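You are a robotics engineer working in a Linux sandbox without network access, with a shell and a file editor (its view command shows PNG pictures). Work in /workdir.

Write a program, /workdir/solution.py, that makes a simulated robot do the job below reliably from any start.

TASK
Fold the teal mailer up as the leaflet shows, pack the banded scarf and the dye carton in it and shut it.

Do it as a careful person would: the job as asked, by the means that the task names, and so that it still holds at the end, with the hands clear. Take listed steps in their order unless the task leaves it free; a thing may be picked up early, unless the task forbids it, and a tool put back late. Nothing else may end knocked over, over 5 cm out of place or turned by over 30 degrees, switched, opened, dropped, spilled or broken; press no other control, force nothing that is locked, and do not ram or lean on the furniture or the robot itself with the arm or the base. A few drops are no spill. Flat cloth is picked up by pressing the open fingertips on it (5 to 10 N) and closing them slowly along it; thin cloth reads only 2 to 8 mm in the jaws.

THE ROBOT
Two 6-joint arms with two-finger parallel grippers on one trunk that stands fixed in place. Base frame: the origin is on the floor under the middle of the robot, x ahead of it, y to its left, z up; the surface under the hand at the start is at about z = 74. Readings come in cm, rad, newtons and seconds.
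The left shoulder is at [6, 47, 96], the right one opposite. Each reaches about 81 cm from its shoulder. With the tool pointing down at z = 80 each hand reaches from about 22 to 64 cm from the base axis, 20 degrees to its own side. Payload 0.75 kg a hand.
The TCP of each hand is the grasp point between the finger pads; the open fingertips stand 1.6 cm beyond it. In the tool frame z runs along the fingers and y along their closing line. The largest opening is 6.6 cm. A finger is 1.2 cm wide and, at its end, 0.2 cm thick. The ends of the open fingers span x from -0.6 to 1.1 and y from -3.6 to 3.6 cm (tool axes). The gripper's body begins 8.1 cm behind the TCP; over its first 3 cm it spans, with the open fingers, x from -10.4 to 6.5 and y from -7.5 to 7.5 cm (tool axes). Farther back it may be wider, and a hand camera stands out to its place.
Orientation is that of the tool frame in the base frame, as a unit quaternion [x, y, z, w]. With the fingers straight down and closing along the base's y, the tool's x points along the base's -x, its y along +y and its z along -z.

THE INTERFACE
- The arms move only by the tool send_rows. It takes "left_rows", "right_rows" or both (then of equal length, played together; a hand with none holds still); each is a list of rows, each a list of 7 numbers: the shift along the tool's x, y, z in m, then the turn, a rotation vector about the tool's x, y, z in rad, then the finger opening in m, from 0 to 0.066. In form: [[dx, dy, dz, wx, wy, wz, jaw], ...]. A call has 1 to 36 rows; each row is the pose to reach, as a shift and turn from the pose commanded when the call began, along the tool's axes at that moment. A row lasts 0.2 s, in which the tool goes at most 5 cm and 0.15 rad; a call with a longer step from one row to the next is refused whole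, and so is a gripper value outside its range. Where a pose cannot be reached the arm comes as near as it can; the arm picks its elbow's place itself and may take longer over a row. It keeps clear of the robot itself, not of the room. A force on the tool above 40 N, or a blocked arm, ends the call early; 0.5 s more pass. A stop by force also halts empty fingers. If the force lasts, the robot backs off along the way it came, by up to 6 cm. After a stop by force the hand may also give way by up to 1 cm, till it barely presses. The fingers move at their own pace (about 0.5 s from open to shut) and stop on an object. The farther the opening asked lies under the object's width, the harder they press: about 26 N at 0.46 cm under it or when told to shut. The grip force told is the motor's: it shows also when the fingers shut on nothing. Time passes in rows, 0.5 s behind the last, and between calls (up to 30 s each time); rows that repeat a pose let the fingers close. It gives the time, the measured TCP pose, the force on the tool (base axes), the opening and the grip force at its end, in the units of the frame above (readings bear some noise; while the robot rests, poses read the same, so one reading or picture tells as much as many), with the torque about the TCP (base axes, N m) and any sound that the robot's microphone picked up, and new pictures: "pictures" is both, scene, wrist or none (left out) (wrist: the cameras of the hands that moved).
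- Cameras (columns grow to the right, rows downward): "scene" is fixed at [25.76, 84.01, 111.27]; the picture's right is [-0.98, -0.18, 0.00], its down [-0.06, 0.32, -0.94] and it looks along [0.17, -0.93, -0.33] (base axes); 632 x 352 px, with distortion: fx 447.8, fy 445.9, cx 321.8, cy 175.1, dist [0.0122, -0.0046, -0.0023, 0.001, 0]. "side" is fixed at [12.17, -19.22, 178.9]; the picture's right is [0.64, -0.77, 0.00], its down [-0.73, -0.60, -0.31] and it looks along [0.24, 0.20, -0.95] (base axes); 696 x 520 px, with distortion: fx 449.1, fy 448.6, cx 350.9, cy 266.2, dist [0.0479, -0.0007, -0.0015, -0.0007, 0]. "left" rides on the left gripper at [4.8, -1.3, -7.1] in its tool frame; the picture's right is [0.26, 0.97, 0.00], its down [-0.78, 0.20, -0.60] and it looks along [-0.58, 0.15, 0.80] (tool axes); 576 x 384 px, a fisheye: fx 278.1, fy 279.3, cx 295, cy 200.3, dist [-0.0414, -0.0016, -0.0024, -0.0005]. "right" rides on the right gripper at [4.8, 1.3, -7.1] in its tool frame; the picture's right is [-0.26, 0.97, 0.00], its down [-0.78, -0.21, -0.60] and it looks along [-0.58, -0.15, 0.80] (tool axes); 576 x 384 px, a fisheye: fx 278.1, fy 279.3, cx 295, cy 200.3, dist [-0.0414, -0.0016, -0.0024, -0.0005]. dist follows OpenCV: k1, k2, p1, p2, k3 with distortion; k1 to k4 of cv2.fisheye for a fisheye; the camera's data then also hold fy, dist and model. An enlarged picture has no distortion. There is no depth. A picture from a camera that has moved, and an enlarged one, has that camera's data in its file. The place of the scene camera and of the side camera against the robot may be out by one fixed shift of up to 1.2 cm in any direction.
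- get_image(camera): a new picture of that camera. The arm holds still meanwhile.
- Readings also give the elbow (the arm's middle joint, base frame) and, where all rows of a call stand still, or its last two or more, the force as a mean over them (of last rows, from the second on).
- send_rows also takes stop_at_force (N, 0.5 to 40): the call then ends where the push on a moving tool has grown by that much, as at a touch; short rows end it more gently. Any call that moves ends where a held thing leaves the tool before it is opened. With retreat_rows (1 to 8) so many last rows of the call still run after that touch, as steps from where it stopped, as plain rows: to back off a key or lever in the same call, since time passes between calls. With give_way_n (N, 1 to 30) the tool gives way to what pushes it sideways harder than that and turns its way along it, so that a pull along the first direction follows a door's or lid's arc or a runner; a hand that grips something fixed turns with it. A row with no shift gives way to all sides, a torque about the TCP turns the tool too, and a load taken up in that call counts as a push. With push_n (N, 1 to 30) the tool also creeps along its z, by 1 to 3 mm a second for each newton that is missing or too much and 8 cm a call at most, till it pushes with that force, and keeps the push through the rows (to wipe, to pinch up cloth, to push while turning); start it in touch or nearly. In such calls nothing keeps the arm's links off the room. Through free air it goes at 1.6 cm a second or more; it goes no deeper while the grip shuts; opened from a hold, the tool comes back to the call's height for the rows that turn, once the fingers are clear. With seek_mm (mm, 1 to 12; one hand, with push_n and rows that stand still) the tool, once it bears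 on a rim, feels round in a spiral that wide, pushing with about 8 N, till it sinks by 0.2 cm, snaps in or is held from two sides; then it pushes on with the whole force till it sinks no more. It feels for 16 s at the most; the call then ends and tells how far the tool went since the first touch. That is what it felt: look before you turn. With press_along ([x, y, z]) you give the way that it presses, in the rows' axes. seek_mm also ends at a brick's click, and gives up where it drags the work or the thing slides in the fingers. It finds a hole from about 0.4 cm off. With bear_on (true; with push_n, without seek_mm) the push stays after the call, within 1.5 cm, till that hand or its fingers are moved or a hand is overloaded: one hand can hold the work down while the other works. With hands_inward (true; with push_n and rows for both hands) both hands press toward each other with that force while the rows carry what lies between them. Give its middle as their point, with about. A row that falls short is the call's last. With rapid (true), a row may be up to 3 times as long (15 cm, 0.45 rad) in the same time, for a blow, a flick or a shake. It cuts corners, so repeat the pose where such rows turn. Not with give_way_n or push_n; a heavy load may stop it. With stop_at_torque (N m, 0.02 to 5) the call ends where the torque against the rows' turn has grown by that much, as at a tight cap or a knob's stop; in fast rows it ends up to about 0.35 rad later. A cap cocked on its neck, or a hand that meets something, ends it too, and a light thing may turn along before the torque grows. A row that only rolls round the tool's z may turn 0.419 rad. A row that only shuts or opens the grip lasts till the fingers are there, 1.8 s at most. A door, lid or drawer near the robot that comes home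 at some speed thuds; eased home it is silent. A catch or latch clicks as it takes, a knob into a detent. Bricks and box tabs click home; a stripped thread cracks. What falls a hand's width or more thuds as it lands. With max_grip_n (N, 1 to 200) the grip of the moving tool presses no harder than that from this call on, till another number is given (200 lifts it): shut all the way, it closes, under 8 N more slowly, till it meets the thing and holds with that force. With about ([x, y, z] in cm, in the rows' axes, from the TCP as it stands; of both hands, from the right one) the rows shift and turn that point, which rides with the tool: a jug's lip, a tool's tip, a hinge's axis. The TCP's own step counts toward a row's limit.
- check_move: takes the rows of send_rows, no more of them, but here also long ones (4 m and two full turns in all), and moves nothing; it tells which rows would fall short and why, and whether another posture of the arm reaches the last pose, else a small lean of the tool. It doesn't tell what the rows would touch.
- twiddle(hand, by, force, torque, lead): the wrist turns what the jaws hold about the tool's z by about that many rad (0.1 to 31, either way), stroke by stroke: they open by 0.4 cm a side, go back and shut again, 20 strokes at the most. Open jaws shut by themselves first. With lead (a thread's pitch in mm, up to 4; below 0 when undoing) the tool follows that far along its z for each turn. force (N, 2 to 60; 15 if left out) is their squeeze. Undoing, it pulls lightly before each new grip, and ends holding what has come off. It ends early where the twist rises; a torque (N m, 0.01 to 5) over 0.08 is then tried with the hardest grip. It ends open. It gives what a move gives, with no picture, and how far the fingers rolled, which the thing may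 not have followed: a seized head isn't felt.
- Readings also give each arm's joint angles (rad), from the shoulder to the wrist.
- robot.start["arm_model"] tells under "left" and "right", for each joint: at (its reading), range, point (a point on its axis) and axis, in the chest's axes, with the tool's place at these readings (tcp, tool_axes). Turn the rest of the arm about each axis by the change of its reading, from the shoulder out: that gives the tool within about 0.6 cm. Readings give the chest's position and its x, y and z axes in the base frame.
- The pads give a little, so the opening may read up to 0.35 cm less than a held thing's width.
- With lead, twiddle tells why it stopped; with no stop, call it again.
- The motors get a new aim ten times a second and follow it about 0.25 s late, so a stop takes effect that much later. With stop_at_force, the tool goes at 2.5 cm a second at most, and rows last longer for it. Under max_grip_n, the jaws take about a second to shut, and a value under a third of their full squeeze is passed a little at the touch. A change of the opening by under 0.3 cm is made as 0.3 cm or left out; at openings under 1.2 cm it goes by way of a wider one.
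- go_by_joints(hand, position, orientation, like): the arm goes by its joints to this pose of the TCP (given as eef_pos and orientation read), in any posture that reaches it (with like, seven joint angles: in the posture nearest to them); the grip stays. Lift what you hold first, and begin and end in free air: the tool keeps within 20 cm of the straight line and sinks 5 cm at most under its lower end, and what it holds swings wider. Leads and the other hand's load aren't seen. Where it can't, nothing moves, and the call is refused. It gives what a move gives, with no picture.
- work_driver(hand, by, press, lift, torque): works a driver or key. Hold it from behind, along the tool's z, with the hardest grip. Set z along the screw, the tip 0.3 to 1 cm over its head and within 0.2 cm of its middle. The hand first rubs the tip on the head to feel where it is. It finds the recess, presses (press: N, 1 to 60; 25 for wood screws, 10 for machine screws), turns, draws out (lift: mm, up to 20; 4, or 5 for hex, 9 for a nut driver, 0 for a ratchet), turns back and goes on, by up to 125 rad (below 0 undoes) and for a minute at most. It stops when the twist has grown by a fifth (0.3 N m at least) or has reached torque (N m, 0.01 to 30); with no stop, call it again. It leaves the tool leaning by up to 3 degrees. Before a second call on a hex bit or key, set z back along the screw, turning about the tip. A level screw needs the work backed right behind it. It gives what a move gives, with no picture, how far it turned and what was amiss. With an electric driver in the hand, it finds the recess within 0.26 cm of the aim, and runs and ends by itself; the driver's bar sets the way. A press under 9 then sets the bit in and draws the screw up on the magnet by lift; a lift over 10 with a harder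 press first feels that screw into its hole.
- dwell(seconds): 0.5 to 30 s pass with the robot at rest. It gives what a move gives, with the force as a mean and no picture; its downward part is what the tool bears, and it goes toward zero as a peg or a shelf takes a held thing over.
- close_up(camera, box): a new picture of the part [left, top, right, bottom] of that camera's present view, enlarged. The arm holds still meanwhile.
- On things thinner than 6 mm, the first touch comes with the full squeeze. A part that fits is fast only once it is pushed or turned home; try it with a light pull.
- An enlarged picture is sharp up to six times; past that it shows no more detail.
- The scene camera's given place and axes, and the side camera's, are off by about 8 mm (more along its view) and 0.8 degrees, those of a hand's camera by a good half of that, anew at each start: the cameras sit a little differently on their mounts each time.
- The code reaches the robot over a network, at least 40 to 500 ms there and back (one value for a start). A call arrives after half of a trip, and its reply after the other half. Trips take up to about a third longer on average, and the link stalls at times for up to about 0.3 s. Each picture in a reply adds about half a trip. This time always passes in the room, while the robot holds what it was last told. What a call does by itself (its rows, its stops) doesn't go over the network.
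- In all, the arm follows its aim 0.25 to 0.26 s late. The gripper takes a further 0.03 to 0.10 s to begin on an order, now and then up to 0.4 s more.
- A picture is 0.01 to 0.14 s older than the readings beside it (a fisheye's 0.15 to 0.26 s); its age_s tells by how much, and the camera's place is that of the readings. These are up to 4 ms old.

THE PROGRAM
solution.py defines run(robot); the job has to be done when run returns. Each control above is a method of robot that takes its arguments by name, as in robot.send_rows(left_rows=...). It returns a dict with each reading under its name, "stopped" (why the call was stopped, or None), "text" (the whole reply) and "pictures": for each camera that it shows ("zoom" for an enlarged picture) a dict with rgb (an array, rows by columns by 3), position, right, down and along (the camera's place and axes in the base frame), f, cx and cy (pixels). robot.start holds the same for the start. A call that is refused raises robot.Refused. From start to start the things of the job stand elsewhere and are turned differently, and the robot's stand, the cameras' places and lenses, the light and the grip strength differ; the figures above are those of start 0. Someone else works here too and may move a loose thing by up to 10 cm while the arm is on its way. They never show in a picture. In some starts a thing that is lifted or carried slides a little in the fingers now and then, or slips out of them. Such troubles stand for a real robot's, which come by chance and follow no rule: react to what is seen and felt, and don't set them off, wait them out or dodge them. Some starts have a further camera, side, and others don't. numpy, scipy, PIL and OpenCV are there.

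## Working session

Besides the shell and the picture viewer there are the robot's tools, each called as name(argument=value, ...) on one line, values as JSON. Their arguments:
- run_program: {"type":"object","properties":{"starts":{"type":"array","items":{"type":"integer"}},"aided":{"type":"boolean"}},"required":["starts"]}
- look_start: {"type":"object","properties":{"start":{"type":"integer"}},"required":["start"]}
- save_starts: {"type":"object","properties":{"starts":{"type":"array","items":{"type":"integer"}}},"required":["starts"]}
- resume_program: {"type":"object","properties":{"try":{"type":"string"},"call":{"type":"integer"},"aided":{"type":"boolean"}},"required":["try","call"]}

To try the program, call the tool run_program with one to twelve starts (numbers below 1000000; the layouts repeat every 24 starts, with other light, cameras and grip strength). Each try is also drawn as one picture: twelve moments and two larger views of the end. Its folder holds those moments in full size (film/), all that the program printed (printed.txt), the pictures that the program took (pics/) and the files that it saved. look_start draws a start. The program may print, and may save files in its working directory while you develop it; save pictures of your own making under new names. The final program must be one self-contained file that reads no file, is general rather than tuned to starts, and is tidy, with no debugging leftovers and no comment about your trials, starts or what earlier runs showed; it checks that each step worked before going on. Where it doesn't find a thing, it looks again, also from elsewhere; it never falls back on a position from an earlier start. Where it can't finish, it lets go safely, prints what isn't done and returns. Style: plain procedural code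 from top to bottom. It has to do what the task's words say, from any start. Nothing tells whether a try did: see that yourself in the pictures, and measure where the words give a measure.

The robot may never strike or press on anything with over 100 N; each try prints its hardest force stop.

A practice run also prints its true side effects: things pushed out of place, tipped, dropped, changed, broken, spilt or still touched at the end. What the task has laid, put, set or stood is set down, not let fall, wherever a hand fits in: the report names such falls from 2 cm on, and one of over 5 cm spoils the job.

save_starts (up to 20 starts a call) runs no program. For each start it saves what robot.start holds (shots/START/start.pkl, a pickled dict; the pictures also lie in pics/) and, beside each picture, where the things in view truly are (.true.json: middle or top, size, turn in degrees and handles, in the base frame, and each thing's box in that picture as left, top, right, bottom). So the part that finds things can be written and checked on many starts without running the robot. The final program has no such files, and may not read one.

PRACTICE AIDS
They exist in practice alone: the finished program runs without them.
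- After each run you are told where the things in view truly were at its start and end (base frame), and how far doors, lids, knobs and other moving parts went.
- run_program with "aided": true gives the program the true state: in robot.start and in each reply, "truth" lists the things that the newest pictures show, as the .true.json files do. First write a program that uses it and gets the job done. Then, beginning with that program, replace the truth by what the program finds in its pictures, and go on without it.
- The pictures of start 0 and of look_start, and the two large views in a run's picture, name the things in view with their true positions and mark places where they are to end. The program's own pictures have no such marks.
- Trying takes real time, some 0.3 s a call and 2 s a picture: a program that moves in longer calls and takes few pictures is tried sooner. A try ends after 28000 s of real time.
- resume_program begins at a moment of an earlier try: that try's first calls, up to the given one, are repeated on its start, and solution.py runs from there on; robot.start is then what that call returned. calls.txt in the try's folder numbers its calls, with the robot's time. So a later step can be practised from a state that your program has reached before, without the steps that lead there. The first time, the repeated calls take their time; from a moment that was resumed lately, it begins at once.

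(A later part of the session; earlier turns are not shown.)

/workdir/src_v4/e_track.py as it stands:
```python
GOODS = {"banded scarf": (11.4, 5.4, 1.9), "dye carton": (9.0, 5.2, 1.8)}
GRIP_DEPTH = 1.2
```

```bash
cd /workdir; cat src/f_fold.py
```

```text
# ---------------------------------------------------------------- poses in the mailer's frame
# Every pose is written for the left hand and the mailer's left side. The right hand takes its mirror image.

def leaning(azimuth, tilt, housing):
    """Tool axes: the fingers point toward azimuth, tilted from straight down; the housing faces its own azimuth."""
    a = np.radians(azimuth)
    return about([np.sin(a), -np.cos(a), 0], tilt) @ about(UP, housing) @ np.diag([-1.0, 1, -1])


def spot(hand, point, lean, jaw, finger=0, force=(0, 0, 0)):
    """The pose with a fingertip (finger 0: the middle of both) at point. The lean may also be given as tool axes."""
    rot = lean if np.ndim(lean) == 2 else leaning(*lean)
    p = np.asarray(point, float) - rot @ fingertip(jaw, finger)
    flip, axes = np.array([-SIDE[hand], 1, 1]), mailer_axes()
    return Pose(in_world(p * flip), axes @ (rot * flip[:, None] * flip[[1, 0, 2]]), jaw, axes @ (np.array(force) * flip),
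                finger * flip[0])


def flap_frame(hand, name, angle):
    """A panel's turn and shift when it is folded to angle; a dict gives the angles of several creases."""
    angles = {key: W.angle[key.replace("left", hand)] for key in PANELS}
    return panel_frames({**angles, **(angle if isinstance(angle, dict) else {name: angle})})[name]


def flap_point(hand, name, angle, along, radius, gap=0.1):
    """The point that lies radius from a flap's crease and gap off its outer face."""
    _, point, direction, _ = PANELS[name]
    rot, shift = flap_frame(hand, name, angle)
    return rot @ ([*point, -gap] + radius * np.cross(UP, [*direction, 0]) + along * np.abs([*direction, 0])) + shift


def on_flap(hand, name, angle, along, radius, lean, jaw, finger=0, push=0, bear=0, gap=0.1):
    """A fingertip on the outer face of a flap: it pushes the flap on, and bears toward its crease."""
    force = flap_frame(hand, name, angle)[0] @ (push * UP - bear * np.cross(UP, [*PANELS[name][2], 0]))
    return spot(hand, flap_point(hand, name, angle, along, radius, gap), lean, jaw, finger, force)


def shifted(pose, shift):
    return pose._replace(p=pose.p + shift)


def present(hand, jaw=None):
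    arm = W.arm[hand]
    return Pose(*arm.goal, arm.jaw if jaw is None else jaw)


def carried(pose, goal):
    """The pose that a hand has when the mailer, and the hand with it, has gone to goal."""
    swing = mailer_axes(goal) @ mailer_axes().T
    return pose._replace(p=in_world(in_mailer(pose.p), goal), rot=swing @ pose.rot, force=swing @ pose.force)


def viewpoint(hand, point, lean):
    """A pose to look from. It follows the mailer as far as the arms reach well."""
    return carried(spot(hand, point, lean, OPEN), np.clip(W.pose, (34, 3, np.radians(-100)), (39, 21, np.radians(-75))))


def home(hand):
    """Beside the mailer and above it, with the camera on it."""
    return viewpoint(hand, (-18, -1, 18), (0, 8, 0))


def look(*hands, changed=()):
    """Brings the mailer's pose and crease angles up to date. The changed creases may stand at any angle."""
    fly(**{hand: [home(hand)] for hand in hands})
    cams = pictures(*hands)
    track(cams, changed)
    return cams


def look_while_held(hand, changed=()):
    """A look with the free hand, once the other holds the mailer. It must still be where that hand went for it."""
    before = W.pose
    look(hand, changed=changed)
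    if np.abs(pose_change(W.pose, before) * [1, 1, 15]).max() > 1.5:
        raise Blocked("the mailer has moved")


def go(hand, *poses, **options):
    play({hand: poses}, **options)


def wait(seconds):
    take_readings(W.robot.dwell(seconds=seconds))


# ---------------------------------------------------------------- holding the mailer still

def hold(hand, place, lean, jaw=0.0, force=10, height=0.4, way=()):
    """Presses the mailer on the table with the fingertips. Far from its shoulder the hand leans more."""
    def at(z, down=0):
        return spot(hand, (*place, height + z), (lean[0], tilt, lean[2]), jaw, force=(0, 0, -down))
    for tilt in lean[1] + np.arange(0, 10, 3):
        if posture(W.arm[hand], at(0))[0][1] < np.radians(63):
            break
    fly(**{hand: [*way, at(9), at(2)]})
    go(hand, at(0.5), speed=0.7, free=True)
    go(hand, at(0), at(0, force), speed=0.4)


def hold_side_flap(hand):
    hold(hand, (-18, 0), (-30, 27, 150), OPEN, 9)


def hold_side_wall(hand, force=6):
    hold(hand, (-9.1, -1.6), (0, 50, 180), 5.0, force, 7.0, [spot(hand, (-19, -2, 17), (0, 30, 150), 5.0)])


def let_go(hand, height=9):
    go(hand, present(hand), shifted(present(hand), UP), speed=1)
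    go(hand, shifted(present(hand), (height - 1) * UP), free=True)


def at_front_wall(hand, x, y, z, jaw, down=0):
    return spot(hand, (x, y, z), (0, 32, 180), jaw, force=(0, 0, -down))


def pinch_front_wall(hand, down=5):
    fly(**{hand: [at_front_wall(hand, -15, -6, 16, 3.5), at_front_wall(hand, -5.5, -5.8, 8.5, 3.5)]})
    go(hand, at_front_wall(hand, -3.6, -5.65, 4, 3.5), speed=1, free=True)
    go(hand, at_front_wall(hand, -3.6, -5.65, 4, 0), speed=0.1, hold=3)
    go(hand, at_front_wall(hand, -3.6, -5.65, 4, 0, down), speed=0.5)


def free_front_wall(hand):
    go(hand, present(hand), speed=1)
    go(hand, present(hand, 3.5), hold=2)
    go(hand, at_front_wall(hand, -5.5, -5.8, 8.5, 3.5), at_front_wall(hand, -15, -6, 16, 3.5), free=True)


# ---------------------------------------------------------------- front wall, back wall and ears

def lift_edge(hand, name, along, radius, lean, finger):
    """Sets an open finger on the table beside a flat flap, bears against the flap's edge and lifts it a little."""
    def beside(gap, height, down=0, bear=0):
        pose = on_flap(hand, name, 0, along, radius + gap, lean, 6.0, finger, bear=bear, gap=-height)
        return pose._replace(force=pose.force - down * UP)
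    fly(**{hand: [beside(0.7, 8), beside(0.7, 2.5)]})
    for _ in range(4):
        go(hand, beside(0.7, 0.6), speed=0.7, free=True)
        go(hand, beside(0.7, 0, 1), beside(0, 0, 1), beside(0, 0, 1, 6), speed=0.15)
        go(hand, beside(0, 0, 0, 6), on_flap(hand, name, 13, along, radius, lean, 6.0, finger, bear=6, gap=0), speed=0.3)
        if W.reply[hand + "_finger_force"] > 1.2:
            return
        go(hand, beside(0, 2), beside(0.7, 2), speed=1)
    raise Blocked(f"the finger slips off the {name}")


def loosen_ear(wall):
    """Bends the left ear of a flat wall up, so that a finger can get under it."""
    name, lean = f"left {wall} ear", (0, 5, 90)
    y, place, grip = {"back": (8.3, 4.5, (20, 30, 90)), "front": (-8.0, -4.5, (8, 26, 40))}[wall]
    hold("right", (-6.5, place), grip)
    look_while_held("left")
    lift_edge("left", name, y, 5.17, lean, 1)
    go("left", *[on_flap("left", name, a, y, 5.17, lean, 6.0, 1, bear=b, gap=0) for a, b in ((22, 5.5), (38, 4))],
       speed=0.5, hold=8)
    go("left", *[on_flap("left", name, a, y, r, lean, 6.0, 1, gap=0) for a, r in ((38, 5.5), (30, 6.5), (40, 9))], speed=1)
    let_go("right")


def raise_wall(wall):
    """Slides a finger under the loosened ear and on under the wall, and swings the wall up."""
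    place, grip, lean, track, arc = {
        "back": ((-4.5, 0.3), (52, 37, 25), (-15, 57, 75), ((-15.2, 9.5), (-13.5, 9.8), (-9.6, 10.4)),
                 ((10, -8, 5.0, (-12, 56, 68)), (25, -7.3, 5.4, (-8, 62, 60)), (45, -7, 5.6, (-11, 79, 35)),
                  (70, -7, 5.6, (-13, 79, 14)), (85, -7, 5.6, (-14, 76, 7)), (100, -7, 5.6, (-14, 73, 0)))),
        "front": ((-4.3, -0.4), (0, 31, 15), (-12, 57, 80), ((-15.2, -9.3), (-13.5, -9.5), (-9.6, -10.1)),
                  ((11, -8.3, 4.7, (-12, 59, 85)), (25, -7.6, 4.9, (-12, 65, 88)), (42, -7.3, 5.1, (-8, 70, 92)),
                   (65, -7.3, 5.2, (-2, 70, 95)), (88, -7.3, 5.2, (5, 65, 95))))}[wall]
    hold("right", place, grip)
    look_while_held("left", [f"left {wall} ear"])
    start, y = track[0], track[0][1]
    fly(left=[spot("left", (-18, y, 9), (0, 25, 80), OPEN, 1), spot("left", (-16, y, 1.7), lean, OPEN, 1)])
    go("left", spot("left", (*start, 0.5), lean, OPEN, 1), speed=0.6, free=True)
    go("left", *[spot("left", (*point, 0.42), lean, OPEN, 1) for point in track[1:]], speed=0.7)
    poses = [on_flap("left", wall, a, x, r, way, OPEN, 1) for a, x, r, way in arc]
    go("left", *poses, speed=1.2, hold=10)
    go("left", *poses[:1:-1], on_flap("left", wall, 36, -19, 5.6, arc[2][3], OPEN, 1), speed=1.5)
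    fly(left=[spot("left", (-20, y / 2, 13), (0, 45, 50), OPEN)])
    let_go("right", 12)


def crease_front_wall():
    """Folds the half-raised front wall far inward and holds it there, so that it springs back to upright."""
    def at_edge(angle, tilt, push=1):
        pose = on_flap("left", "front", angle, -2.6, 6.2, (90, tilt, 0), 6.0, -1, push)
        return shifted(pose, 1.3 * pose.rot[:, 2])

    def on_face(angle, radius, push=0, bear=0):
        return on_flap("left", "front", angle, -2.6, radius, (90, 20, 0), 6.0, -1, push, bear)
    hold_side_flap("right")
    look_while_held("left")
    angle = W.angle["front"]
    before = shifted(at_edge(angle, 9, 0), -0.9 * mailer_axes()[:, 1])
    fly(left=[shifted(before, 6 * UP), before])
    go("left", *[at_edge(a, t) for a, t in ((angle, 9), (55, 15), (70, 20)) if a >= angle],
       *[on_face(*k) for k in ((85, 5.0, 2, 0), (105, 5.0, 2, 1), (125, 5.1, 3, 2), (140, 5.2, 3, 1), (150, 5.2, 3, 1))],
       speed=0.8)
    wait(SETTING)
    go("left", *[on_face(a, 5.3) for a in (145, 130, 110, 90, 78)], spot("left", (-2.6, -8, 11), (90, 20, 0), 6.0, -1), speed=1.5)
    let_go("right")


def behind_back_wall(hand, angle, x, push=0, bear=0):
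    lean = [np.interp(angle, (45, 70, 90, 110, 150), k) for k in ((-10, -25, -40, -60, -68), (68, 76, 70, 60, 58),
                                                                  (48, 5, -28, -58, -62))]
    return on_flap(hand, "back", angle, x, np.interp(angle, (50, 120, 158), (5.8, 5.0, 5.6)), lean, OPEN, 1, push, bear)


def crease_back_wall():
    """Folds the half-raised back wall far inward and holds it there, so that it springs back to upright."""
    hold_side_flap("right")
    look_while_held("left")
    angle = min(W.angle["back"], 75) - 8
    fly(left=[spot("left", (-20, 3, 13), (0, 45, 35), OPEN), behind_back_wall("left", angle, -19)])
    go("left", behind_back_wall("left", angle, -7.3), speed=2)
    go("left", *[behind_back_wall("left", a, -7.3, push, bear)
                 for a, push, bear in ((70, 1, 0), (90, 1, 1), (110, 2, 2), (130, 2, 2), (145, 3, 1), (158, 3, 1))], speed=1)
    wait(SETTING)
    go("left", *[behind_back_wall("left", a, -7.3) for a in (150, 130, 110, 90, 70)], behind_back_wall("left", 70, -19),
       speed=1.5)
    fly(left=[spot("left", (-20, 3, 13), (0, 45, 10), OPEN)])
    let_go("right")


def fold_ear(hand, wall):
    """Pushes an ear of a raised wall far inward and holds it there, so that it springs back to square."""
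    name, y = f"left {wall} ear", {"back": 7.6, "front": -7.6}[wall]
    leans = {"back": ((5, 50, 90), (8, 51, 95), (14, 54, 105)), "front": ((0, 45, 110), (0, 45, 110), (-14, 52, 120))}[wall]

    def at(angle, radius=None, push=0, upright=None):
        lean = [np.interp(angle, (45, 80, 163), k) for k in zip(*leans)]
        angles = {name: angle, wall: upright or min(W.angle[wall], 88)}
        return on_flap(hand, name, angles, y, radius or np.interp(angle, (0, 145), (4.55, 4.3)), lean, 0, push=push, gap=0.2)
    hold_side_flap(OTHER[hand])
    look_while_held(hand)
    start = min(W.angle[f"{hand} {wall} ear"], 40)
    fly(**{hand: [spot(hand, (-18, y * 0.6, 9), leans[0], 0), shifted(at(start - 14, 7.5), 1.5 * UP), at(start - 14, 7.5)]})
    go(hand, at(start - 25), speed=1, free=True)
    go(hand, *[at(a, push=1) for a in (start + 15, 55, 80)], *[at(a, push=1, upright=88) for a in (120, 145, 163)], speed=1)
    wait(SETTING)
    go(hand, *[at(a, upright=90) for a in (145, 120, 80)], spot(hand, (-13, y * 0.2, 5), leans[0], 0),
       spot(hand, (-17, 0, 11), leans[0], 0), speed=1.5)
    let_go(OTHER[hand])


def straighten_walls():
    """Pushes the back and the front wall upright again after the work on their ears."""
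    def behind(angle, x):
        lean = [np.interp(angle, (60, 75, 91), k) for k in ((-15, -20, -25), (70, 72, 72), (30, 15, 0))]
        return on_flap("right", "back", angle, x, 5.0, lean, OPEN, 1)
    hold_side_flap("left")
    look_while_held("right")
    if W.angle["back"] < UPRIGHT:
        start = W.angle["back"] - 10
        fly(right=[spot("right", (-20, 5, 11), (0, 50, 50), OPEN, 1), behind(start, -19)])
        go("right", behind(start, -7.3), speed=2, free=True)
        go("right", behind(80, -7.3), behind(92, -7.3), speed=0.7, hold=5)
        go("right", behind(75, -7.3), behind(75, -19), spot("right", (-20, 2, 11), (0, 50, 50), OPEN, 1), speed=1.5)
    if W.angle["front"] < UPRIGHT:
        lean = (60, 22, 0)
        outside = on_flap("right", "front", W.angle["front"] - 12, -4.5, 5.0, lean, 5.0, -1)
        fly(right=[spot("right", (-14, -7, 13), lean, 5.0, -1), shifted(outside, 5 * UP), outside])
        go("right", on_flap("right", "front", 95, -4.5, 5.0, lean, 5.0, -1), speed=0.7, hold=5)
        go("right", outside, shifted(outside, 5 * UP), spot("right", (-14, -7, 13), lean, 5.0, -1), speed=1.5)
    let_go("left")


# ---------------------------------------------------------------- the side walls

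ROLL_AT = -0.8


def curl(outer, top, inner):
    return {"left outer": outer, "left top": top, "left inner": inner}


def across(tilt):
    """The lean with the jaws across the side wall, tilted outward."""
    return np.degrees(np.arctan2(6, tilt)), np.hypot(6, tilt), -90


def at_flap_end(hand, angles, depth, lean, jaw, finger, bear=0, out=0):
    pose = on_flap(hand, "left inner", curl(*angles), ROLL_AT, 6.0 + out, lean, jaw, finger, bear=bear, gap=0)
    return shifted(pose, -depth * UP)


def loosen_side(hand):
    """Bends the end of a flat side flap up, so that a finger can get under it."""
    lean = (0, 20, -85)
    lift_edge(hand, "left inner", ROLL_AT, 6.0, (0, 5, -85), -1)
    go(hand, *[at_flap_end(hand, (0, top, inner), 0, (0, tilt, -85), 6.0, -1, bear)
               for top, inner, tilt, bear in ((12, 14, 8, 5), (13, 32, 14, 4), (13, 47, 18, 4))], speed=0.5)
    go(hand, at_flap_end(hand, (0, 13, 44), 0, lean, 6.0, -1, out=0.5), at_flap_end(hand, (0, 10, 35), 0, lean, 6.0, -1, out=1.6),
       spot(hand, (-23.3, ROLL_AT, 3), lean, 6.0, -1), speed=1)


def raise_side(hand):
    """Gets the shut fingers under the loosened side flap, swings it up and lets it spring back half way."""
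    lean = (0, 20, -85)

    def under(angles, jaw):
        return on_flap(hand, "left inner", curl(*angles), ROLL_AT, 4.4, lean, jaw, 1)
    go(hand, spot(hand, (-23.3, ROLL_AT, 3), lean, 0, -1), hold=2)
    go(hand, spot(hand, (-22.8, ROLL_AT, 0.6), lean, 0, 1), speed=0.7, free=True)
    go(hand, spot(hand, (-22.1, ROLL_AT, 0.6), lean, 0, 1),
       *[at_flap_end(hand, a, depth, lean, 0, 1) for a, depth in (((2, 8, 30), 2.3), ((20, 8, 33), 2.0), ((45, 8, 33), 1.7))],
       speed=0.6)
    go(hand, under((62, 7, 30), 3), under((82, 7, 30), 5.5), speed=1, hold=3)
    go(hand, under((60, 3, 25), 5.5), *[at_flap_end(hand, a, depth, lean, 5.5, 1)
                                        for a, depth in (((45, 0, 19), 1.5), ((33, 0, 19), 1.0), ((33, 0, 19), -3))],
       speed=1.2, free=True)


def roll_side(hand):
    """Pushes the half-raised side flap upright, and breaks its top crease over the ears."""
    lean = (*across(18)[:2], -85)

    def pressing(angles, radius, inward, down, jaw):
        return spot(hand, flap_point(hand, "left inner", curl(*angles), ROLL_AT, radius), lean, jaw, 1, (inward, 0, -down))
    rest = [W.angle[f"{hand} {part}"] for part in ("outer", "top", "inner")]
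    rest[0] -= 8
    fly(**{hand: [at_flap_end(hand, rest, -3, lean, 5.5, 1)]})
    go(hand, at_flap_end(hand, rest, 4.0, lean, 5.5, 1), speed=1.2, free=True)
    go(hand, at_flap_end(hand, (45, 3, 24), 4.4, lean, 5.5, 1),
       *[on_flap(hand, "left inner", curl(a, 5, 25), ROLL_AT, 0.6, lean, 5.5, 1) for a in (62, 78, 90)], speed=0.7)
    go(hand, pressing((91, 20, 35), 0.5, 3, 1, 5.5), pressing((91, 55, 30), 0.4, 3, 3, 4), pressing((91, 90, 30), 0.2, 1, 6, 3),
       pressing((91, 90, 30), 0.2, 1, 9, 3), speed=0.3, hold=6)
    go(hand, pressing((91, 90, 35), 0.8, 0, 2, 2.0), pressing((91, 90, 50), 1.4, 0, 2, 1.7), speed=0.3)


def push_up_side(hand):
    """Pushes a side flap upright whose top crease is already broken, with the flap's end between the open fingers."""
    def outside(angle):
        return on_flap(hand, "left outer", angle, ROLL_AT, 5.3, across(25), OPEN, -1)
    start = outside(W.angle[hand + " outer"] - 4)
    fly(**{hand: [shifted(start, 8 * UP)]})
    go(hand, start, outside(90), speed=0.7)


def squeeze_side(hand, clicks):
    """Squeezes the outer and the inner wall together, then draws the inner one down with a light grip till both tabs click."""
    def astride(angles, outer, inner):
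        a = flap_point(hand, "left outer", curl(*angles), ROLL_AT, outer)
        b = flap_point(hand, "left inner", curl(*angles), ROLL_AT, inner)
        tilt = np.degrees(np.arctan2((b - a)[2], (b - a)[0]))
        return spot(hand, b, across(tilt), min(np.linalg.norm(b - a) - 0.2, OPEN), 1)

    def at(z, jaw, down=0):
        return spot(hand, (max(jaw, 1) / 2 - 9.5, ROLL_AT, z), across(0), jaw, force=(0, 0, -down))
    go(hand, astride((90, 88, 45), 3.0, 3.2), astride((90, 88, 55), 2.0, 4.6), speed=0.5)
    for low, grip in ((1.6, 12), (1.2, 17), (1.0, 8), (1.2, 14)):
        go(hand, at(low + 0.2, 2.6), at(low, 2.0), at(low + 0.2, 1.4), at(low + 0.5, 0.5), speed=0.2, hold=2)
        go(hand, at(low + 0.5, 0), hold=3, max_grip_n=grip)
        go(hand, at(0.9, 0, 5), speed=0.3, hold=2)
        go(hand, spot(hand, (-9, ROLL_AT, 1.5), across(0), 2.5), hold=3, max_grip_n=200)
        if W.clicks >= clicks:
            break
    go(hand, spot(hand, (-9, ROLL_AT, 8.5), across(0), 2.5), speed=2, free=True)
    go(hand, spot(hand, (-9, ROLL_AT, 14), across(0), 2.5), free=True)


def lift_side(hand):
    pinch_front_wall(OTHER[hand])
    look_while_held(hand)
    loosen_side(hand)
    raise_side(hand)
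    fly(**{hand: [home(hand)]})
    free_front_wall(OTHER[hand])


def latch_side(hand, clicks):
    pinch_front_wall(OTHER[hand])
    look_while_held(hand)
    if W.angle[hand + " top"] + W.angle[hand + " inner"] < 60:
        roll_side(hand)
    else:
        push_up_side(hand)
    squeeze_side(hand, clicks)
    fly(**{hand: [home(hand)]})
    free_front_wall(OTHER[hand])


# ---------------------------------------------------------------- wings, tuck flap and lid

def fold_wing(hand):
    """Pinches a wing from above, turns it far inward and holds it there, so that it springs back to square."""
    def at(angle, jaw, above=0):
        rot, shift = flap_frame(hand, "left wing", {"left wing": angle, "lid": 90 - W.angle["back"]})
        return spot(hand, rot @ [-12.4, 19.5 + above, HALF] + shift, rot @ [[-1, 0, 0], [0, 0, -1], [0, -1, 0]], jaw)
    hold_side_wall(OTHER[hand])
    look_while_held(hand)
    start = W.angle[hand + " wing"]
    fly(**{hand: [at(start, 5, 4)]})
    go(hand, at(start, 5), speed=1, free=True)
    go(hand, at(start, 0), hold=2)
    go(hand, *[at(a, 0) for a in np.linspace(start, 155, 11)], speed=1)
    wait(2 * SETTING)
    go(hand, *[at(a, 0) for a in (135, 120, 105, 96)], speed=1.5)
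    go(hand, at(96, 3), hold=2)
    go(hand, at(96, 3, 4), spot(hand, (-18, -1, 19), (0, 0, 80), 3), free=True)
    let_go(OTHER[hand])


def fold_tuck():
    """Pinches the tuck flap from above and turns it forward."""
    def at(angle, jaw, back=0, lid=0):
        rot = about([1, 0, 0], angle + lid) @ leaning(0, 25, 0)
        point = flap_point("left", "tuck", {"back": 90, "lid": lid, "tuck": angle}, -3, 4.0, -HALF)
        return spot("left", point - back * rot[:, 2], rot, jaw)
    hold_side_wall("right")
    look_while_held("left")
    start = W.angle["tuck"]
    fly(left=[spot("left", (-14, 0, 26), (0, 15, 0), 5), at(start, 5, 4)])
    go("left", at(start, 5), speed=1, free=True)
    go("left", at(start, 0), hold=2)
    go("left", *[at(a, 0, 0, -a / 10) for a in np.linspace(start, 100, 6)[1:]], speed=1)
    wait(SETTING)
    go("left", at(80, 0), at(66, 0), speed=1.5)
    go("left", at(66, 3), hold=2)
    go("left", at(66, 3, 4), free=True)
    fly(left=[spot("left", (-16, -4, 22), (50, 40, 0), OPEN)])
    let_go("right")


def shut_lid():
    """With one finger on the tuck flap and one on the lid, leads the flap in behind the front wall; presses the lid down."""
    def point(name, radius, lid, tuck):
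        return flap_point("left", name, {"back": 90, "lid": lid, "tuck": tuck}, -3, radius, 0.05)

    def on_tuck(lid, tuck, tilt, jaw, above=0):
        return spot("left", point("tuck", 3.4, lid, tuck) + above * UP, (90, tilt, 0), jaw, -1)

    def on_lid(lid, tilt, jaw, down=0):
        return spot("left", point("lid", 7.9, lid, 90), (90, tilt, 0), jaw, 1, (0, 0, -down))
    hold_side_wall("right")
    look_while_held("left")
    lid, tuck = W.angle["back"] + W.angle["lid"] - 90, W.angle["tuck"]
    fly(left=[spot("left", (-14, -2, 25), (0, 8, 0), 5, -1), on_tuck(lid, tuck, 0, 5, 4)])
    go("left", on_tuck(lid, tuck, 0, 5, 0.6), speed=1, free=True)
    go("left", on_tuck(lid, tuck, 0, 5), on_tuck(lid, max(tuck, 75), 0, 5),
       *[on_tuck(max(lid, k[0]), *k[1:]) for k in ((10, 95, 0, 5), (20, 110, 0, 3.5), (35, 118, 5, 3.6), (50, 118, 18, 3.7),
                                                   (60, 118, 26, 3.8), (70, 116, 30, 4.2))], speed=0.5)
    go("left", on_lid(73, 25, 5.5), on_lid(80, 15, 6), on_lid(90, 10, 6, 3), on_lid(90, 10, 6, 8), speed=0.4)
    wait(SETTING)
    let_go("left", 8)
    let_go("right")
```

```bash
cd /workdir; cat src/c_model.py src/e_track.py
```

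```text
# ---------------------------------------------------------------- the mailer
# Its frame: origin in the middle of the bottom, x to the right side wall, y to the lid.

HALF = 0.15


def mirrored(half):
    return half + [(-x, y) for x, y in half[::-1]]


def make_panels():
    """name: (parent, point on the crease, direction of the crease, outline in the flat blank)"""
    ear = [(9.0, 5.97), (13.76, 5.97), (14.17, 6.4), (14.17, 10.09), (11.68, 11.49), (9.0, 11.66)]
    notch = [(0.0, -10.8), (0.55, -10.94), (0.95, -11.33), (1.1, -11.86)]
    corner = [(7.7, 26.28), (7.55, 27.05), (7.09, 27.78), (6.33, 28.29), (5.62, 28.44)]
    wing = [(8.22, 12.23), (9.02, 12.32), (9.9, 12.68), (10.76, 13.27), (11.76, 14.26), (12.65, 15.39),
            (13.52, 16.78), (13.52, 20.25), (8.22, 22.13)]
    panels = {
        "base": (None, None, None, mirrored([(9.33, -5.65), (9.33, 5.65)])),
        "front": ("base", (0, -5.65), (-1, 0), mirrored(notch + [(9.0, -11.86), (9.0, -5.65)])[:-1]),
        "back": ("base", (0, 5.65), (1, 0), mirrored([(9.0, 5.65), (9.0, 11.96)])),
        "lid": ("back", (0, 11.96), (1, 0), mirrored([(8.22, 11.96), (8.22, 22.86)])),
        "tuck": ("lid", (0, 22.86), (1, 0), mirrored([(7.7, 22.86)] + corner))}
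    for hand, s in SIDE.items():
        for name, parent, x, outline in (
                ("outer", "base", 9.33, [(9.33, -5.75), (15.63, -5.75), (15.63, 5.75), (9.33, 5.75)]),
                ("top", hand + " outer", 15.63, [(15.63, -5.33), (16.3, -5.32), (16.3, 5.32), (15.63, 5.33)]),
                ("inner", hand + " top", 16.3, [(16.3, -5.32), (22.3, -5.03), (22.3, 5.03), (16.3, 5.32)]),
                ("front ear", "front", 9.0, [(x, -y) for x, y in ear[::-1]]),
                ("back ear", "back", 9.0, ear),
                ("wing", "lid", 8.22, wing)):
            panels[hand + " " + name] = (parent, (s * x, 0), (0, -s), [(s * a, b) for a, b in outline][::s])
    return panels


PANELS = make_panels()
SLOTS = [[(x - 0.25, y - 1.2), (x - 0.25, y + 1.2), (x + 0.25, y + 1.2), (x + 0.25, y - 1.2)]
         for x in (-8.65, 8.65) for y in (-2.96, 2.96)]


def mailer_axes(pose=None):
    return about(UP, np.degrees((W.pose if pose is None else pose)[2]))


def in_world(points, pose=None):
    """Base-frame place of points given in the mailer's frame, with z from the table."""
    pose = W.pose if pose is None else pose
    return np.asarray(points, float) @ mailer_axes(pose).T + [pose[0], pose[1], TABLE]


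def in_mailer(points):
    return (np.asarray(points, float) - [W.pose[0], W.pose[1], TABLE]) @ mailer_axes()


def panel_frames(angle):
    """For each panel, the turn and shift that take it from the flat blank to its place at these crease angles."""
    frames = {}
    for name, (parent, point, direction, _) in PANELS.items():
        rot, shift = frames.get(parent, (np.eye(3), np.zeros(3)))
        if parent and angle.get(name, 0):
            step, pivot = about([*direction, 0], angle[name]), np.array([*point, HALF])
            rot, shift = rot @ step, shift + rot @ (pivot - step @ pivot)
        frames[name] = rot, shift
    return frames


def on_panel(name, point, angle):
    rot, shift = panel_frames(angle)[name]
    return rot @ point + shift


def flat_outline():
    """Points on the cut edges of the flat blank's upper face, and the outward normals there."""
    outlines = [np.array(p[3], np.float32) for p in PANELS.values()]
    points, normals = [], []
    for i, outline in enumerate(outlines + [np.array(s) for s in SLOTS]):
        for a, b in zip(outline, np.roll(outline, -1, 0)):
            length = np.linalg.norm(b - a)
            normal = np.array([b[1] - a[1], a[0] - b[0]]) / length
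            for s in np.arange(0.2, length - 0.19, 0.25) if length > 0.6 else []:
                q = a + (b - a) * s / length
                on_tab = abs(q[0]) > 22.2 and 1.6 < abs(q[1]) < 4.3
                beside = tuple(map(float, q + 0.08 * normal))
                joined = i < len(outlines) and any(cv2.pointPolygonTest(o, beside, False) >= 0 for o in outlines)
                if not on_tab and not joined:
                    points.append([*q, 2 * HALF])
                    normals.append([*normal, 0])
    return np.array(points), np.array(normals)


FLAT_POINTS, FLAT_NORMALS = flat_outline()


def surface_points(name, step=2.0):
    """A grid of points on a panel of the flat blank, clear of its edges."""
    outline = np.array(PANELS[name][3], np.float32)
    low, high = outline.min(0), outline.max(0)
    grid = [(x, y) for x in np.arange(low[0] + 1.2, high[0], step) for y in np.arange(low[1] + 1.2, high[1], step)]
    return np.array([(x, y, HALF) for x, y in grid if cv2.pointPolygonTest(outline, (float(x), float(y)), True) > 0.9]).reshape(-1, 3)


SURFACE = {name: surface_points(name) for name in PANELS}


def folded(points, angle):
    """Where the points of each panel lie in the mailer's frame at these crease angles."""
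    return np.vstack([points[name] @ rot.T + shift for name, (rot, shift) in panel_frames(angle).items()])


def pose_change(goal, start):
    """The shift and the shortest turn from one pose of the mailer to another."""
    d = np.asarray(goal, float) - start
    return np.array([d[0], d[1], (d[2] + np.pi) % (2 * np.pi) - np.pi])


# ---------------------------------------------------------------- following the mailer while it is folded

NAMES = list(PANELS)
FLAP_SHAPES = ((0, 0, 0), (0, 8, 20), (18, 4, 20), (35, 4, 21), (50, 8, 25), (45, 30, 35), (52, 55, 58), (52, 72, 10), (90, 90, 90))


def make_edges():
    """A map of the flat blank's panels, 0.1 cm a pixel; points on their outlines, with normal, panel and whether cut."""
    labels, found = np.full((640, 640), -1, np.int32), []
    shapes = [(i, PANELS[name][3]) for i, name in enumerate(NAMES)] + [(-1, slot) for slot in SLOTS]
    for i, outline in shapes:
        cv2.fillPoly(labels, [np.int32((np.array(outline) * 10 + 320) * 16)], i, shift=4)
    for i, outline in shapes:
        for a, b in zip(np.array(outline), np.roll(outline, -1, 0)):
            length = np.linalg.norm(b - a)
            normal = np.array([b[1] - a[1], a[0] - b[0]]) / length
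            for q in np.linspace(a, b, 2 * int(length / 0.45) + 1)[1::2]:
                if not (abs(q[0]) > 22.2 and 1.6 < abs(q[1]) < 4.3):
                    beside = labels[tuple(np.rint((q + 0.12 * normal) * 10 + 320).astype(int)[::-1])]
                    found.append(([*q, HALF], [*normal, 0], max(i, 0), beside in (-1, max(i, 0))))
    return labels, *map(np.array, zip(*found))


LABELS, EDGE_POINT, EDGE_NORMAL, EDGE_PANEL, EDGE_CUT = make_edges()


def hangs_on(name, crease):
    return name == crease or name != "base" and hangs_on(PANELS[name][0], crease)


MOVES = np.array([[hangs_on(name, crease) for crease in NAMES] for name in NAMES])
RIMS = [np.vstack([np.linspace([*a, z], [*b, z], 1 + int(np.hypot(*np.subtract(a, b)) / 2.5), endpoint=False)
                   for a, b in zip(p[3], p[3][1:] + p[3][:1])]) for p in PANELS.values() for z in (HALF,)]


def prepared(cam):
    """The camera with what the fit needs: how teal each pixel is, and whether it is card (1), hand (0) or neither (-1)."""
    rgb = cv2.GaussianBlur(cam["rgb"].astype(np.float32), (0, 0), 0.7)
    card = colours(cam)[0]
    dark = cv2.morphologyEx(np.uint8((rgb.max(2) < 70) & ~card), cv2.MORPH_OPEN, np.ones((5, 5)))
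    known = cv2.erode(1 - dark, np.ones((7, 7)), borderValue=0)
    return dict(cam, teal=np.clip(rgb[..., 1] - rgb[..., 0], 0, None), known=known, sign=known * (2.0 * card - 1))


def world_frames(state):
    """Turns and shifts of all panels in the base frame. A state is the pose, then the crease angles in degrees."""
    rots, shifts = map(np.array, zip(*panel_frames(dict(zip(NAMES, state[3:]))).values()))
    return mailer_axes(state) @ rots, in_world(shifts, state)


def first_hit(rots, shifts, eye, points, skip=None):
    """How far behind each point its line of sight meets a panel; below 0 the point is hidden."""
    start, way = np.einsum("pi,pij->pj", eye - shifts, rots)[:, None], (points - eye) @ rots
    t = (HALF - start[..., 2]) / (way[..., 2] + 1e-9)
    u, v = (np.clip((start[..., k] + t * way[..., k]) * 10 + 320.5, 0, 639).astype(int) for k in (0, 1))
    panel = np.arange(len(NAMES))[:, None]
    return (np.where((LABELS[v, u] == panel) & (panel != skip) & (t > 0), t, np.inf).min(0) - 1) * np.linalg.norm(points - eye, axis=1)


def match_edges(cam, rots, shifts, reach):
    """For each edge point at which the teal must end: place, panel, miss in pixels (nan: not found), and its gradient."""
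    eye, rot = cam["position"], rots[EDGE_PANEL]
    middle, normal, face = np.einsum("nij,nj->ni", rot, EDGE_POINT) + shifts[EDGE_PANEL], np.einsum("nij,nj->ni", rot, EDGE_NORMAL), rot[..., 2]
    view, along = (eye - middle) / np.linalg.norm(eye - middle, axis=1)[:, None], np.cross(face, normal)
    side = np.sign(np.sum(face * view, 1))[:, None]
    out = np.cross(along, view) * side
    out /= np.linalg.norm(out, axis=1)[:, None]
    behind = first_hit(rots, shifts, eye, middle + 0.35 * out)
    use = (first_hit(rots, shifts, eye, middle - 0.3 * normal, EDGE_PANEL) > -0.1) & (
        np.isinf(behind) | EDGE_CUT & (behind > 0.3) & (np.sum(normal * view, 1) > 0.3))
    points = (middle + HALF * np.where(EDGE_CUT[:, None], side * face, out))[use]
    uv, n = edge_normals(cam, points, along[use], out[use])
    seen, strength = find_drop(cam["teal"], uv, n, reach, 0.5)
    miss = np.where((strength > 6) & (pick(cam["known"], seen) > 0), np.sum((seen - uv) * n, 1), np.nan)
    gradient = np.stack([np.sum((project(cam, points + d) - uv) * n, 1) for d in np.eye(3) / 100], 1) * 100
    keep = pick(cam["known"], uv) > 0
    return points[keep], EDGE_PANEL[use][keep], miss[keep], gradient[keep]


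def refine(cams, state, slack, reaches):
    """Moves the state so that the model's edges fall on those seen. Slack tells how freely each of its numbers moves."""
    prior = state
    for reach in reaches:
        rots, shifts = world_frames(state)
        points, panel, miss, gradient = map(np.concatenate, zip(*[match_edges(cam, rots, shifts, reach) for cam in cams]))
        axes = np.array([UP] + [rot @ [*PANELS[name][2], 0] * np.pi / 180 for name, rot in zip(NAMES[1:], rots[1:])])
        pivots = np.array([rot @ [*(PANELS[name][1] or (0, 0)), HALF] for name, rot in zip(NAMES, rots)]) + shifts
        turns = (np.cross(points, gradient) @ axes.T - gradient @ np.cross(axes, pivots).T) * MOVES[panel]
        jac = np.column_stack([gradient[:, :2], turns[:, 0], 0 * miss, turns[:, 1:]])
        jac, miss, step = np.nan_to_num(jac[np.isfinite(miss)]), miss[np.isfinite(miss)], np.zeros(len(state))
        for _ in range(3):
            weighted = jac.T / (1 + ((miss - jac @ step) / (0.3 * reach)) ** 2) / (3 * reach)
            step = np.linalg.solve(weighted @ jac + np.diag(slack ** -2.0), weighted @ miss + (prior - state) / slack ** 2)
        state = state + step
    return state


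def agreement(cams, state):
    """How well the mailer in this state explains the pictures, by the area it covers and by its edges."""
    rots, shifts = world_frames(state)
    total, points = 0, np.vstack([rim @ rot.T + shift for rim, rot, shift in zip(RIMS, rots, shifts)])
    for cam in cams:
        mask = np.zeros(cam["sign"].shape, np.uint8)
        for rim in np.split(np.int32(project(cam, points) * 4), np.cumsum([len(rim) for rim in RIMS])[:-1]):
            cv2.fillPoly(mask, [rim], 1, shift=2)
        total += cam["sign"][mask > 0].sum() / 25
        total += np.sum(np.nan_to_num(1.5 / (1 + (match_edges(cam, rots, shifts, 4)[2] / 2.5) ** 4)) - 0.5)
    return total


def with_angles(state, names, angles):
    state = state.copy()
    state[[3 + NAMES.index(name) for name in names]] = angles
    return state


def side_flap(hand):
    return [f"{hand} {part}" for part in ("outer", "top", "inner")]


def settled(state):
    """The state within what the box allows: a rolled-in side wall holds its ears and the walls square."""
    angle = dict(zip(NAMES, state[3:]))
    for hand in HANDS:
        if angle[hand + " outer"] > 82 and sum(angle[name] for name in side_flap(hand)) > 255:
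            state = with_angles(state, side_flap(hand) + [hand + " front ear", hand + " back ear", "front", "back"], 90)
    return with_angles(state, ["lid"], min(angle["lid"], 91))


def search_creases(cams, state, creases, gain):
    """Tries other angles for these creases, one after the other, and takes those that agree better by gain."""
    groups = [([name], np.arange(-12, 115, 9)) for name in NAMES[1:] if not name.endswith(("outer", "top", "inner"))]
    groups += [(side_flap(hand), FLAP_SHAPES) for hand in HANDS]
    if W.angle["tuck"] > 30:
        groups.append((["lid", "tuck"], [(lid, 90) for lid in (60, 70, 80, 90)]))
    for names, shapes in groups:
        if names[0] in creases:
            slack = with_angles(np.full(len(state), 1e-4), names, 15)
            tries = sorted((settled(with_angles(state, names, shape)) for shape in shapes), key=lambda s: -agreement(cams, s))
            best = max((settled(refine(cams, s, slack, (8, 4))) for s in tries[:3]), key=lambda s: agreement(cams, s))
            if agreement(cams, best) > agreement(cams, state) + gain:
                state = best
    return state


def track(cams, changed=()):
    """Brings the mailer's pose and crease angles up to date from pictures. The changed creases may stand at any angle."""
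    cams, angles = [prepared(cam) for cam in cams], [W.angle[name] for name in NAMES]
    rigid, slack = (np.r_[3, 3, 0.2, np.full(len(NAMES), degrees)] for degrees in (1e-4, 3))
    found = []
    for pose in (W.pose, W.pose + pose_change(search_pose(cams)[0], W.pose)):
        state = search_creases(cams, refine(cams, np.r_[pose, angles], rigid, (20, 12, 6)), changed, 2)
        found.append(settled(refine(cams, state, with_angles(slack, changed, 10), (10, 6, 4, 3))))
    state = found[int(agreement(cams, found[1]) > agreement(cams, found[0]) + 15)]
    if len(cams) > 1:
        state = settled(refine(cams, search_creases(cams, state, NAMES, 8), slack, (6, 4, 3)))
    W.pose, W.angle = state[:3], dict(zip(NAMES, state[3:]))
```

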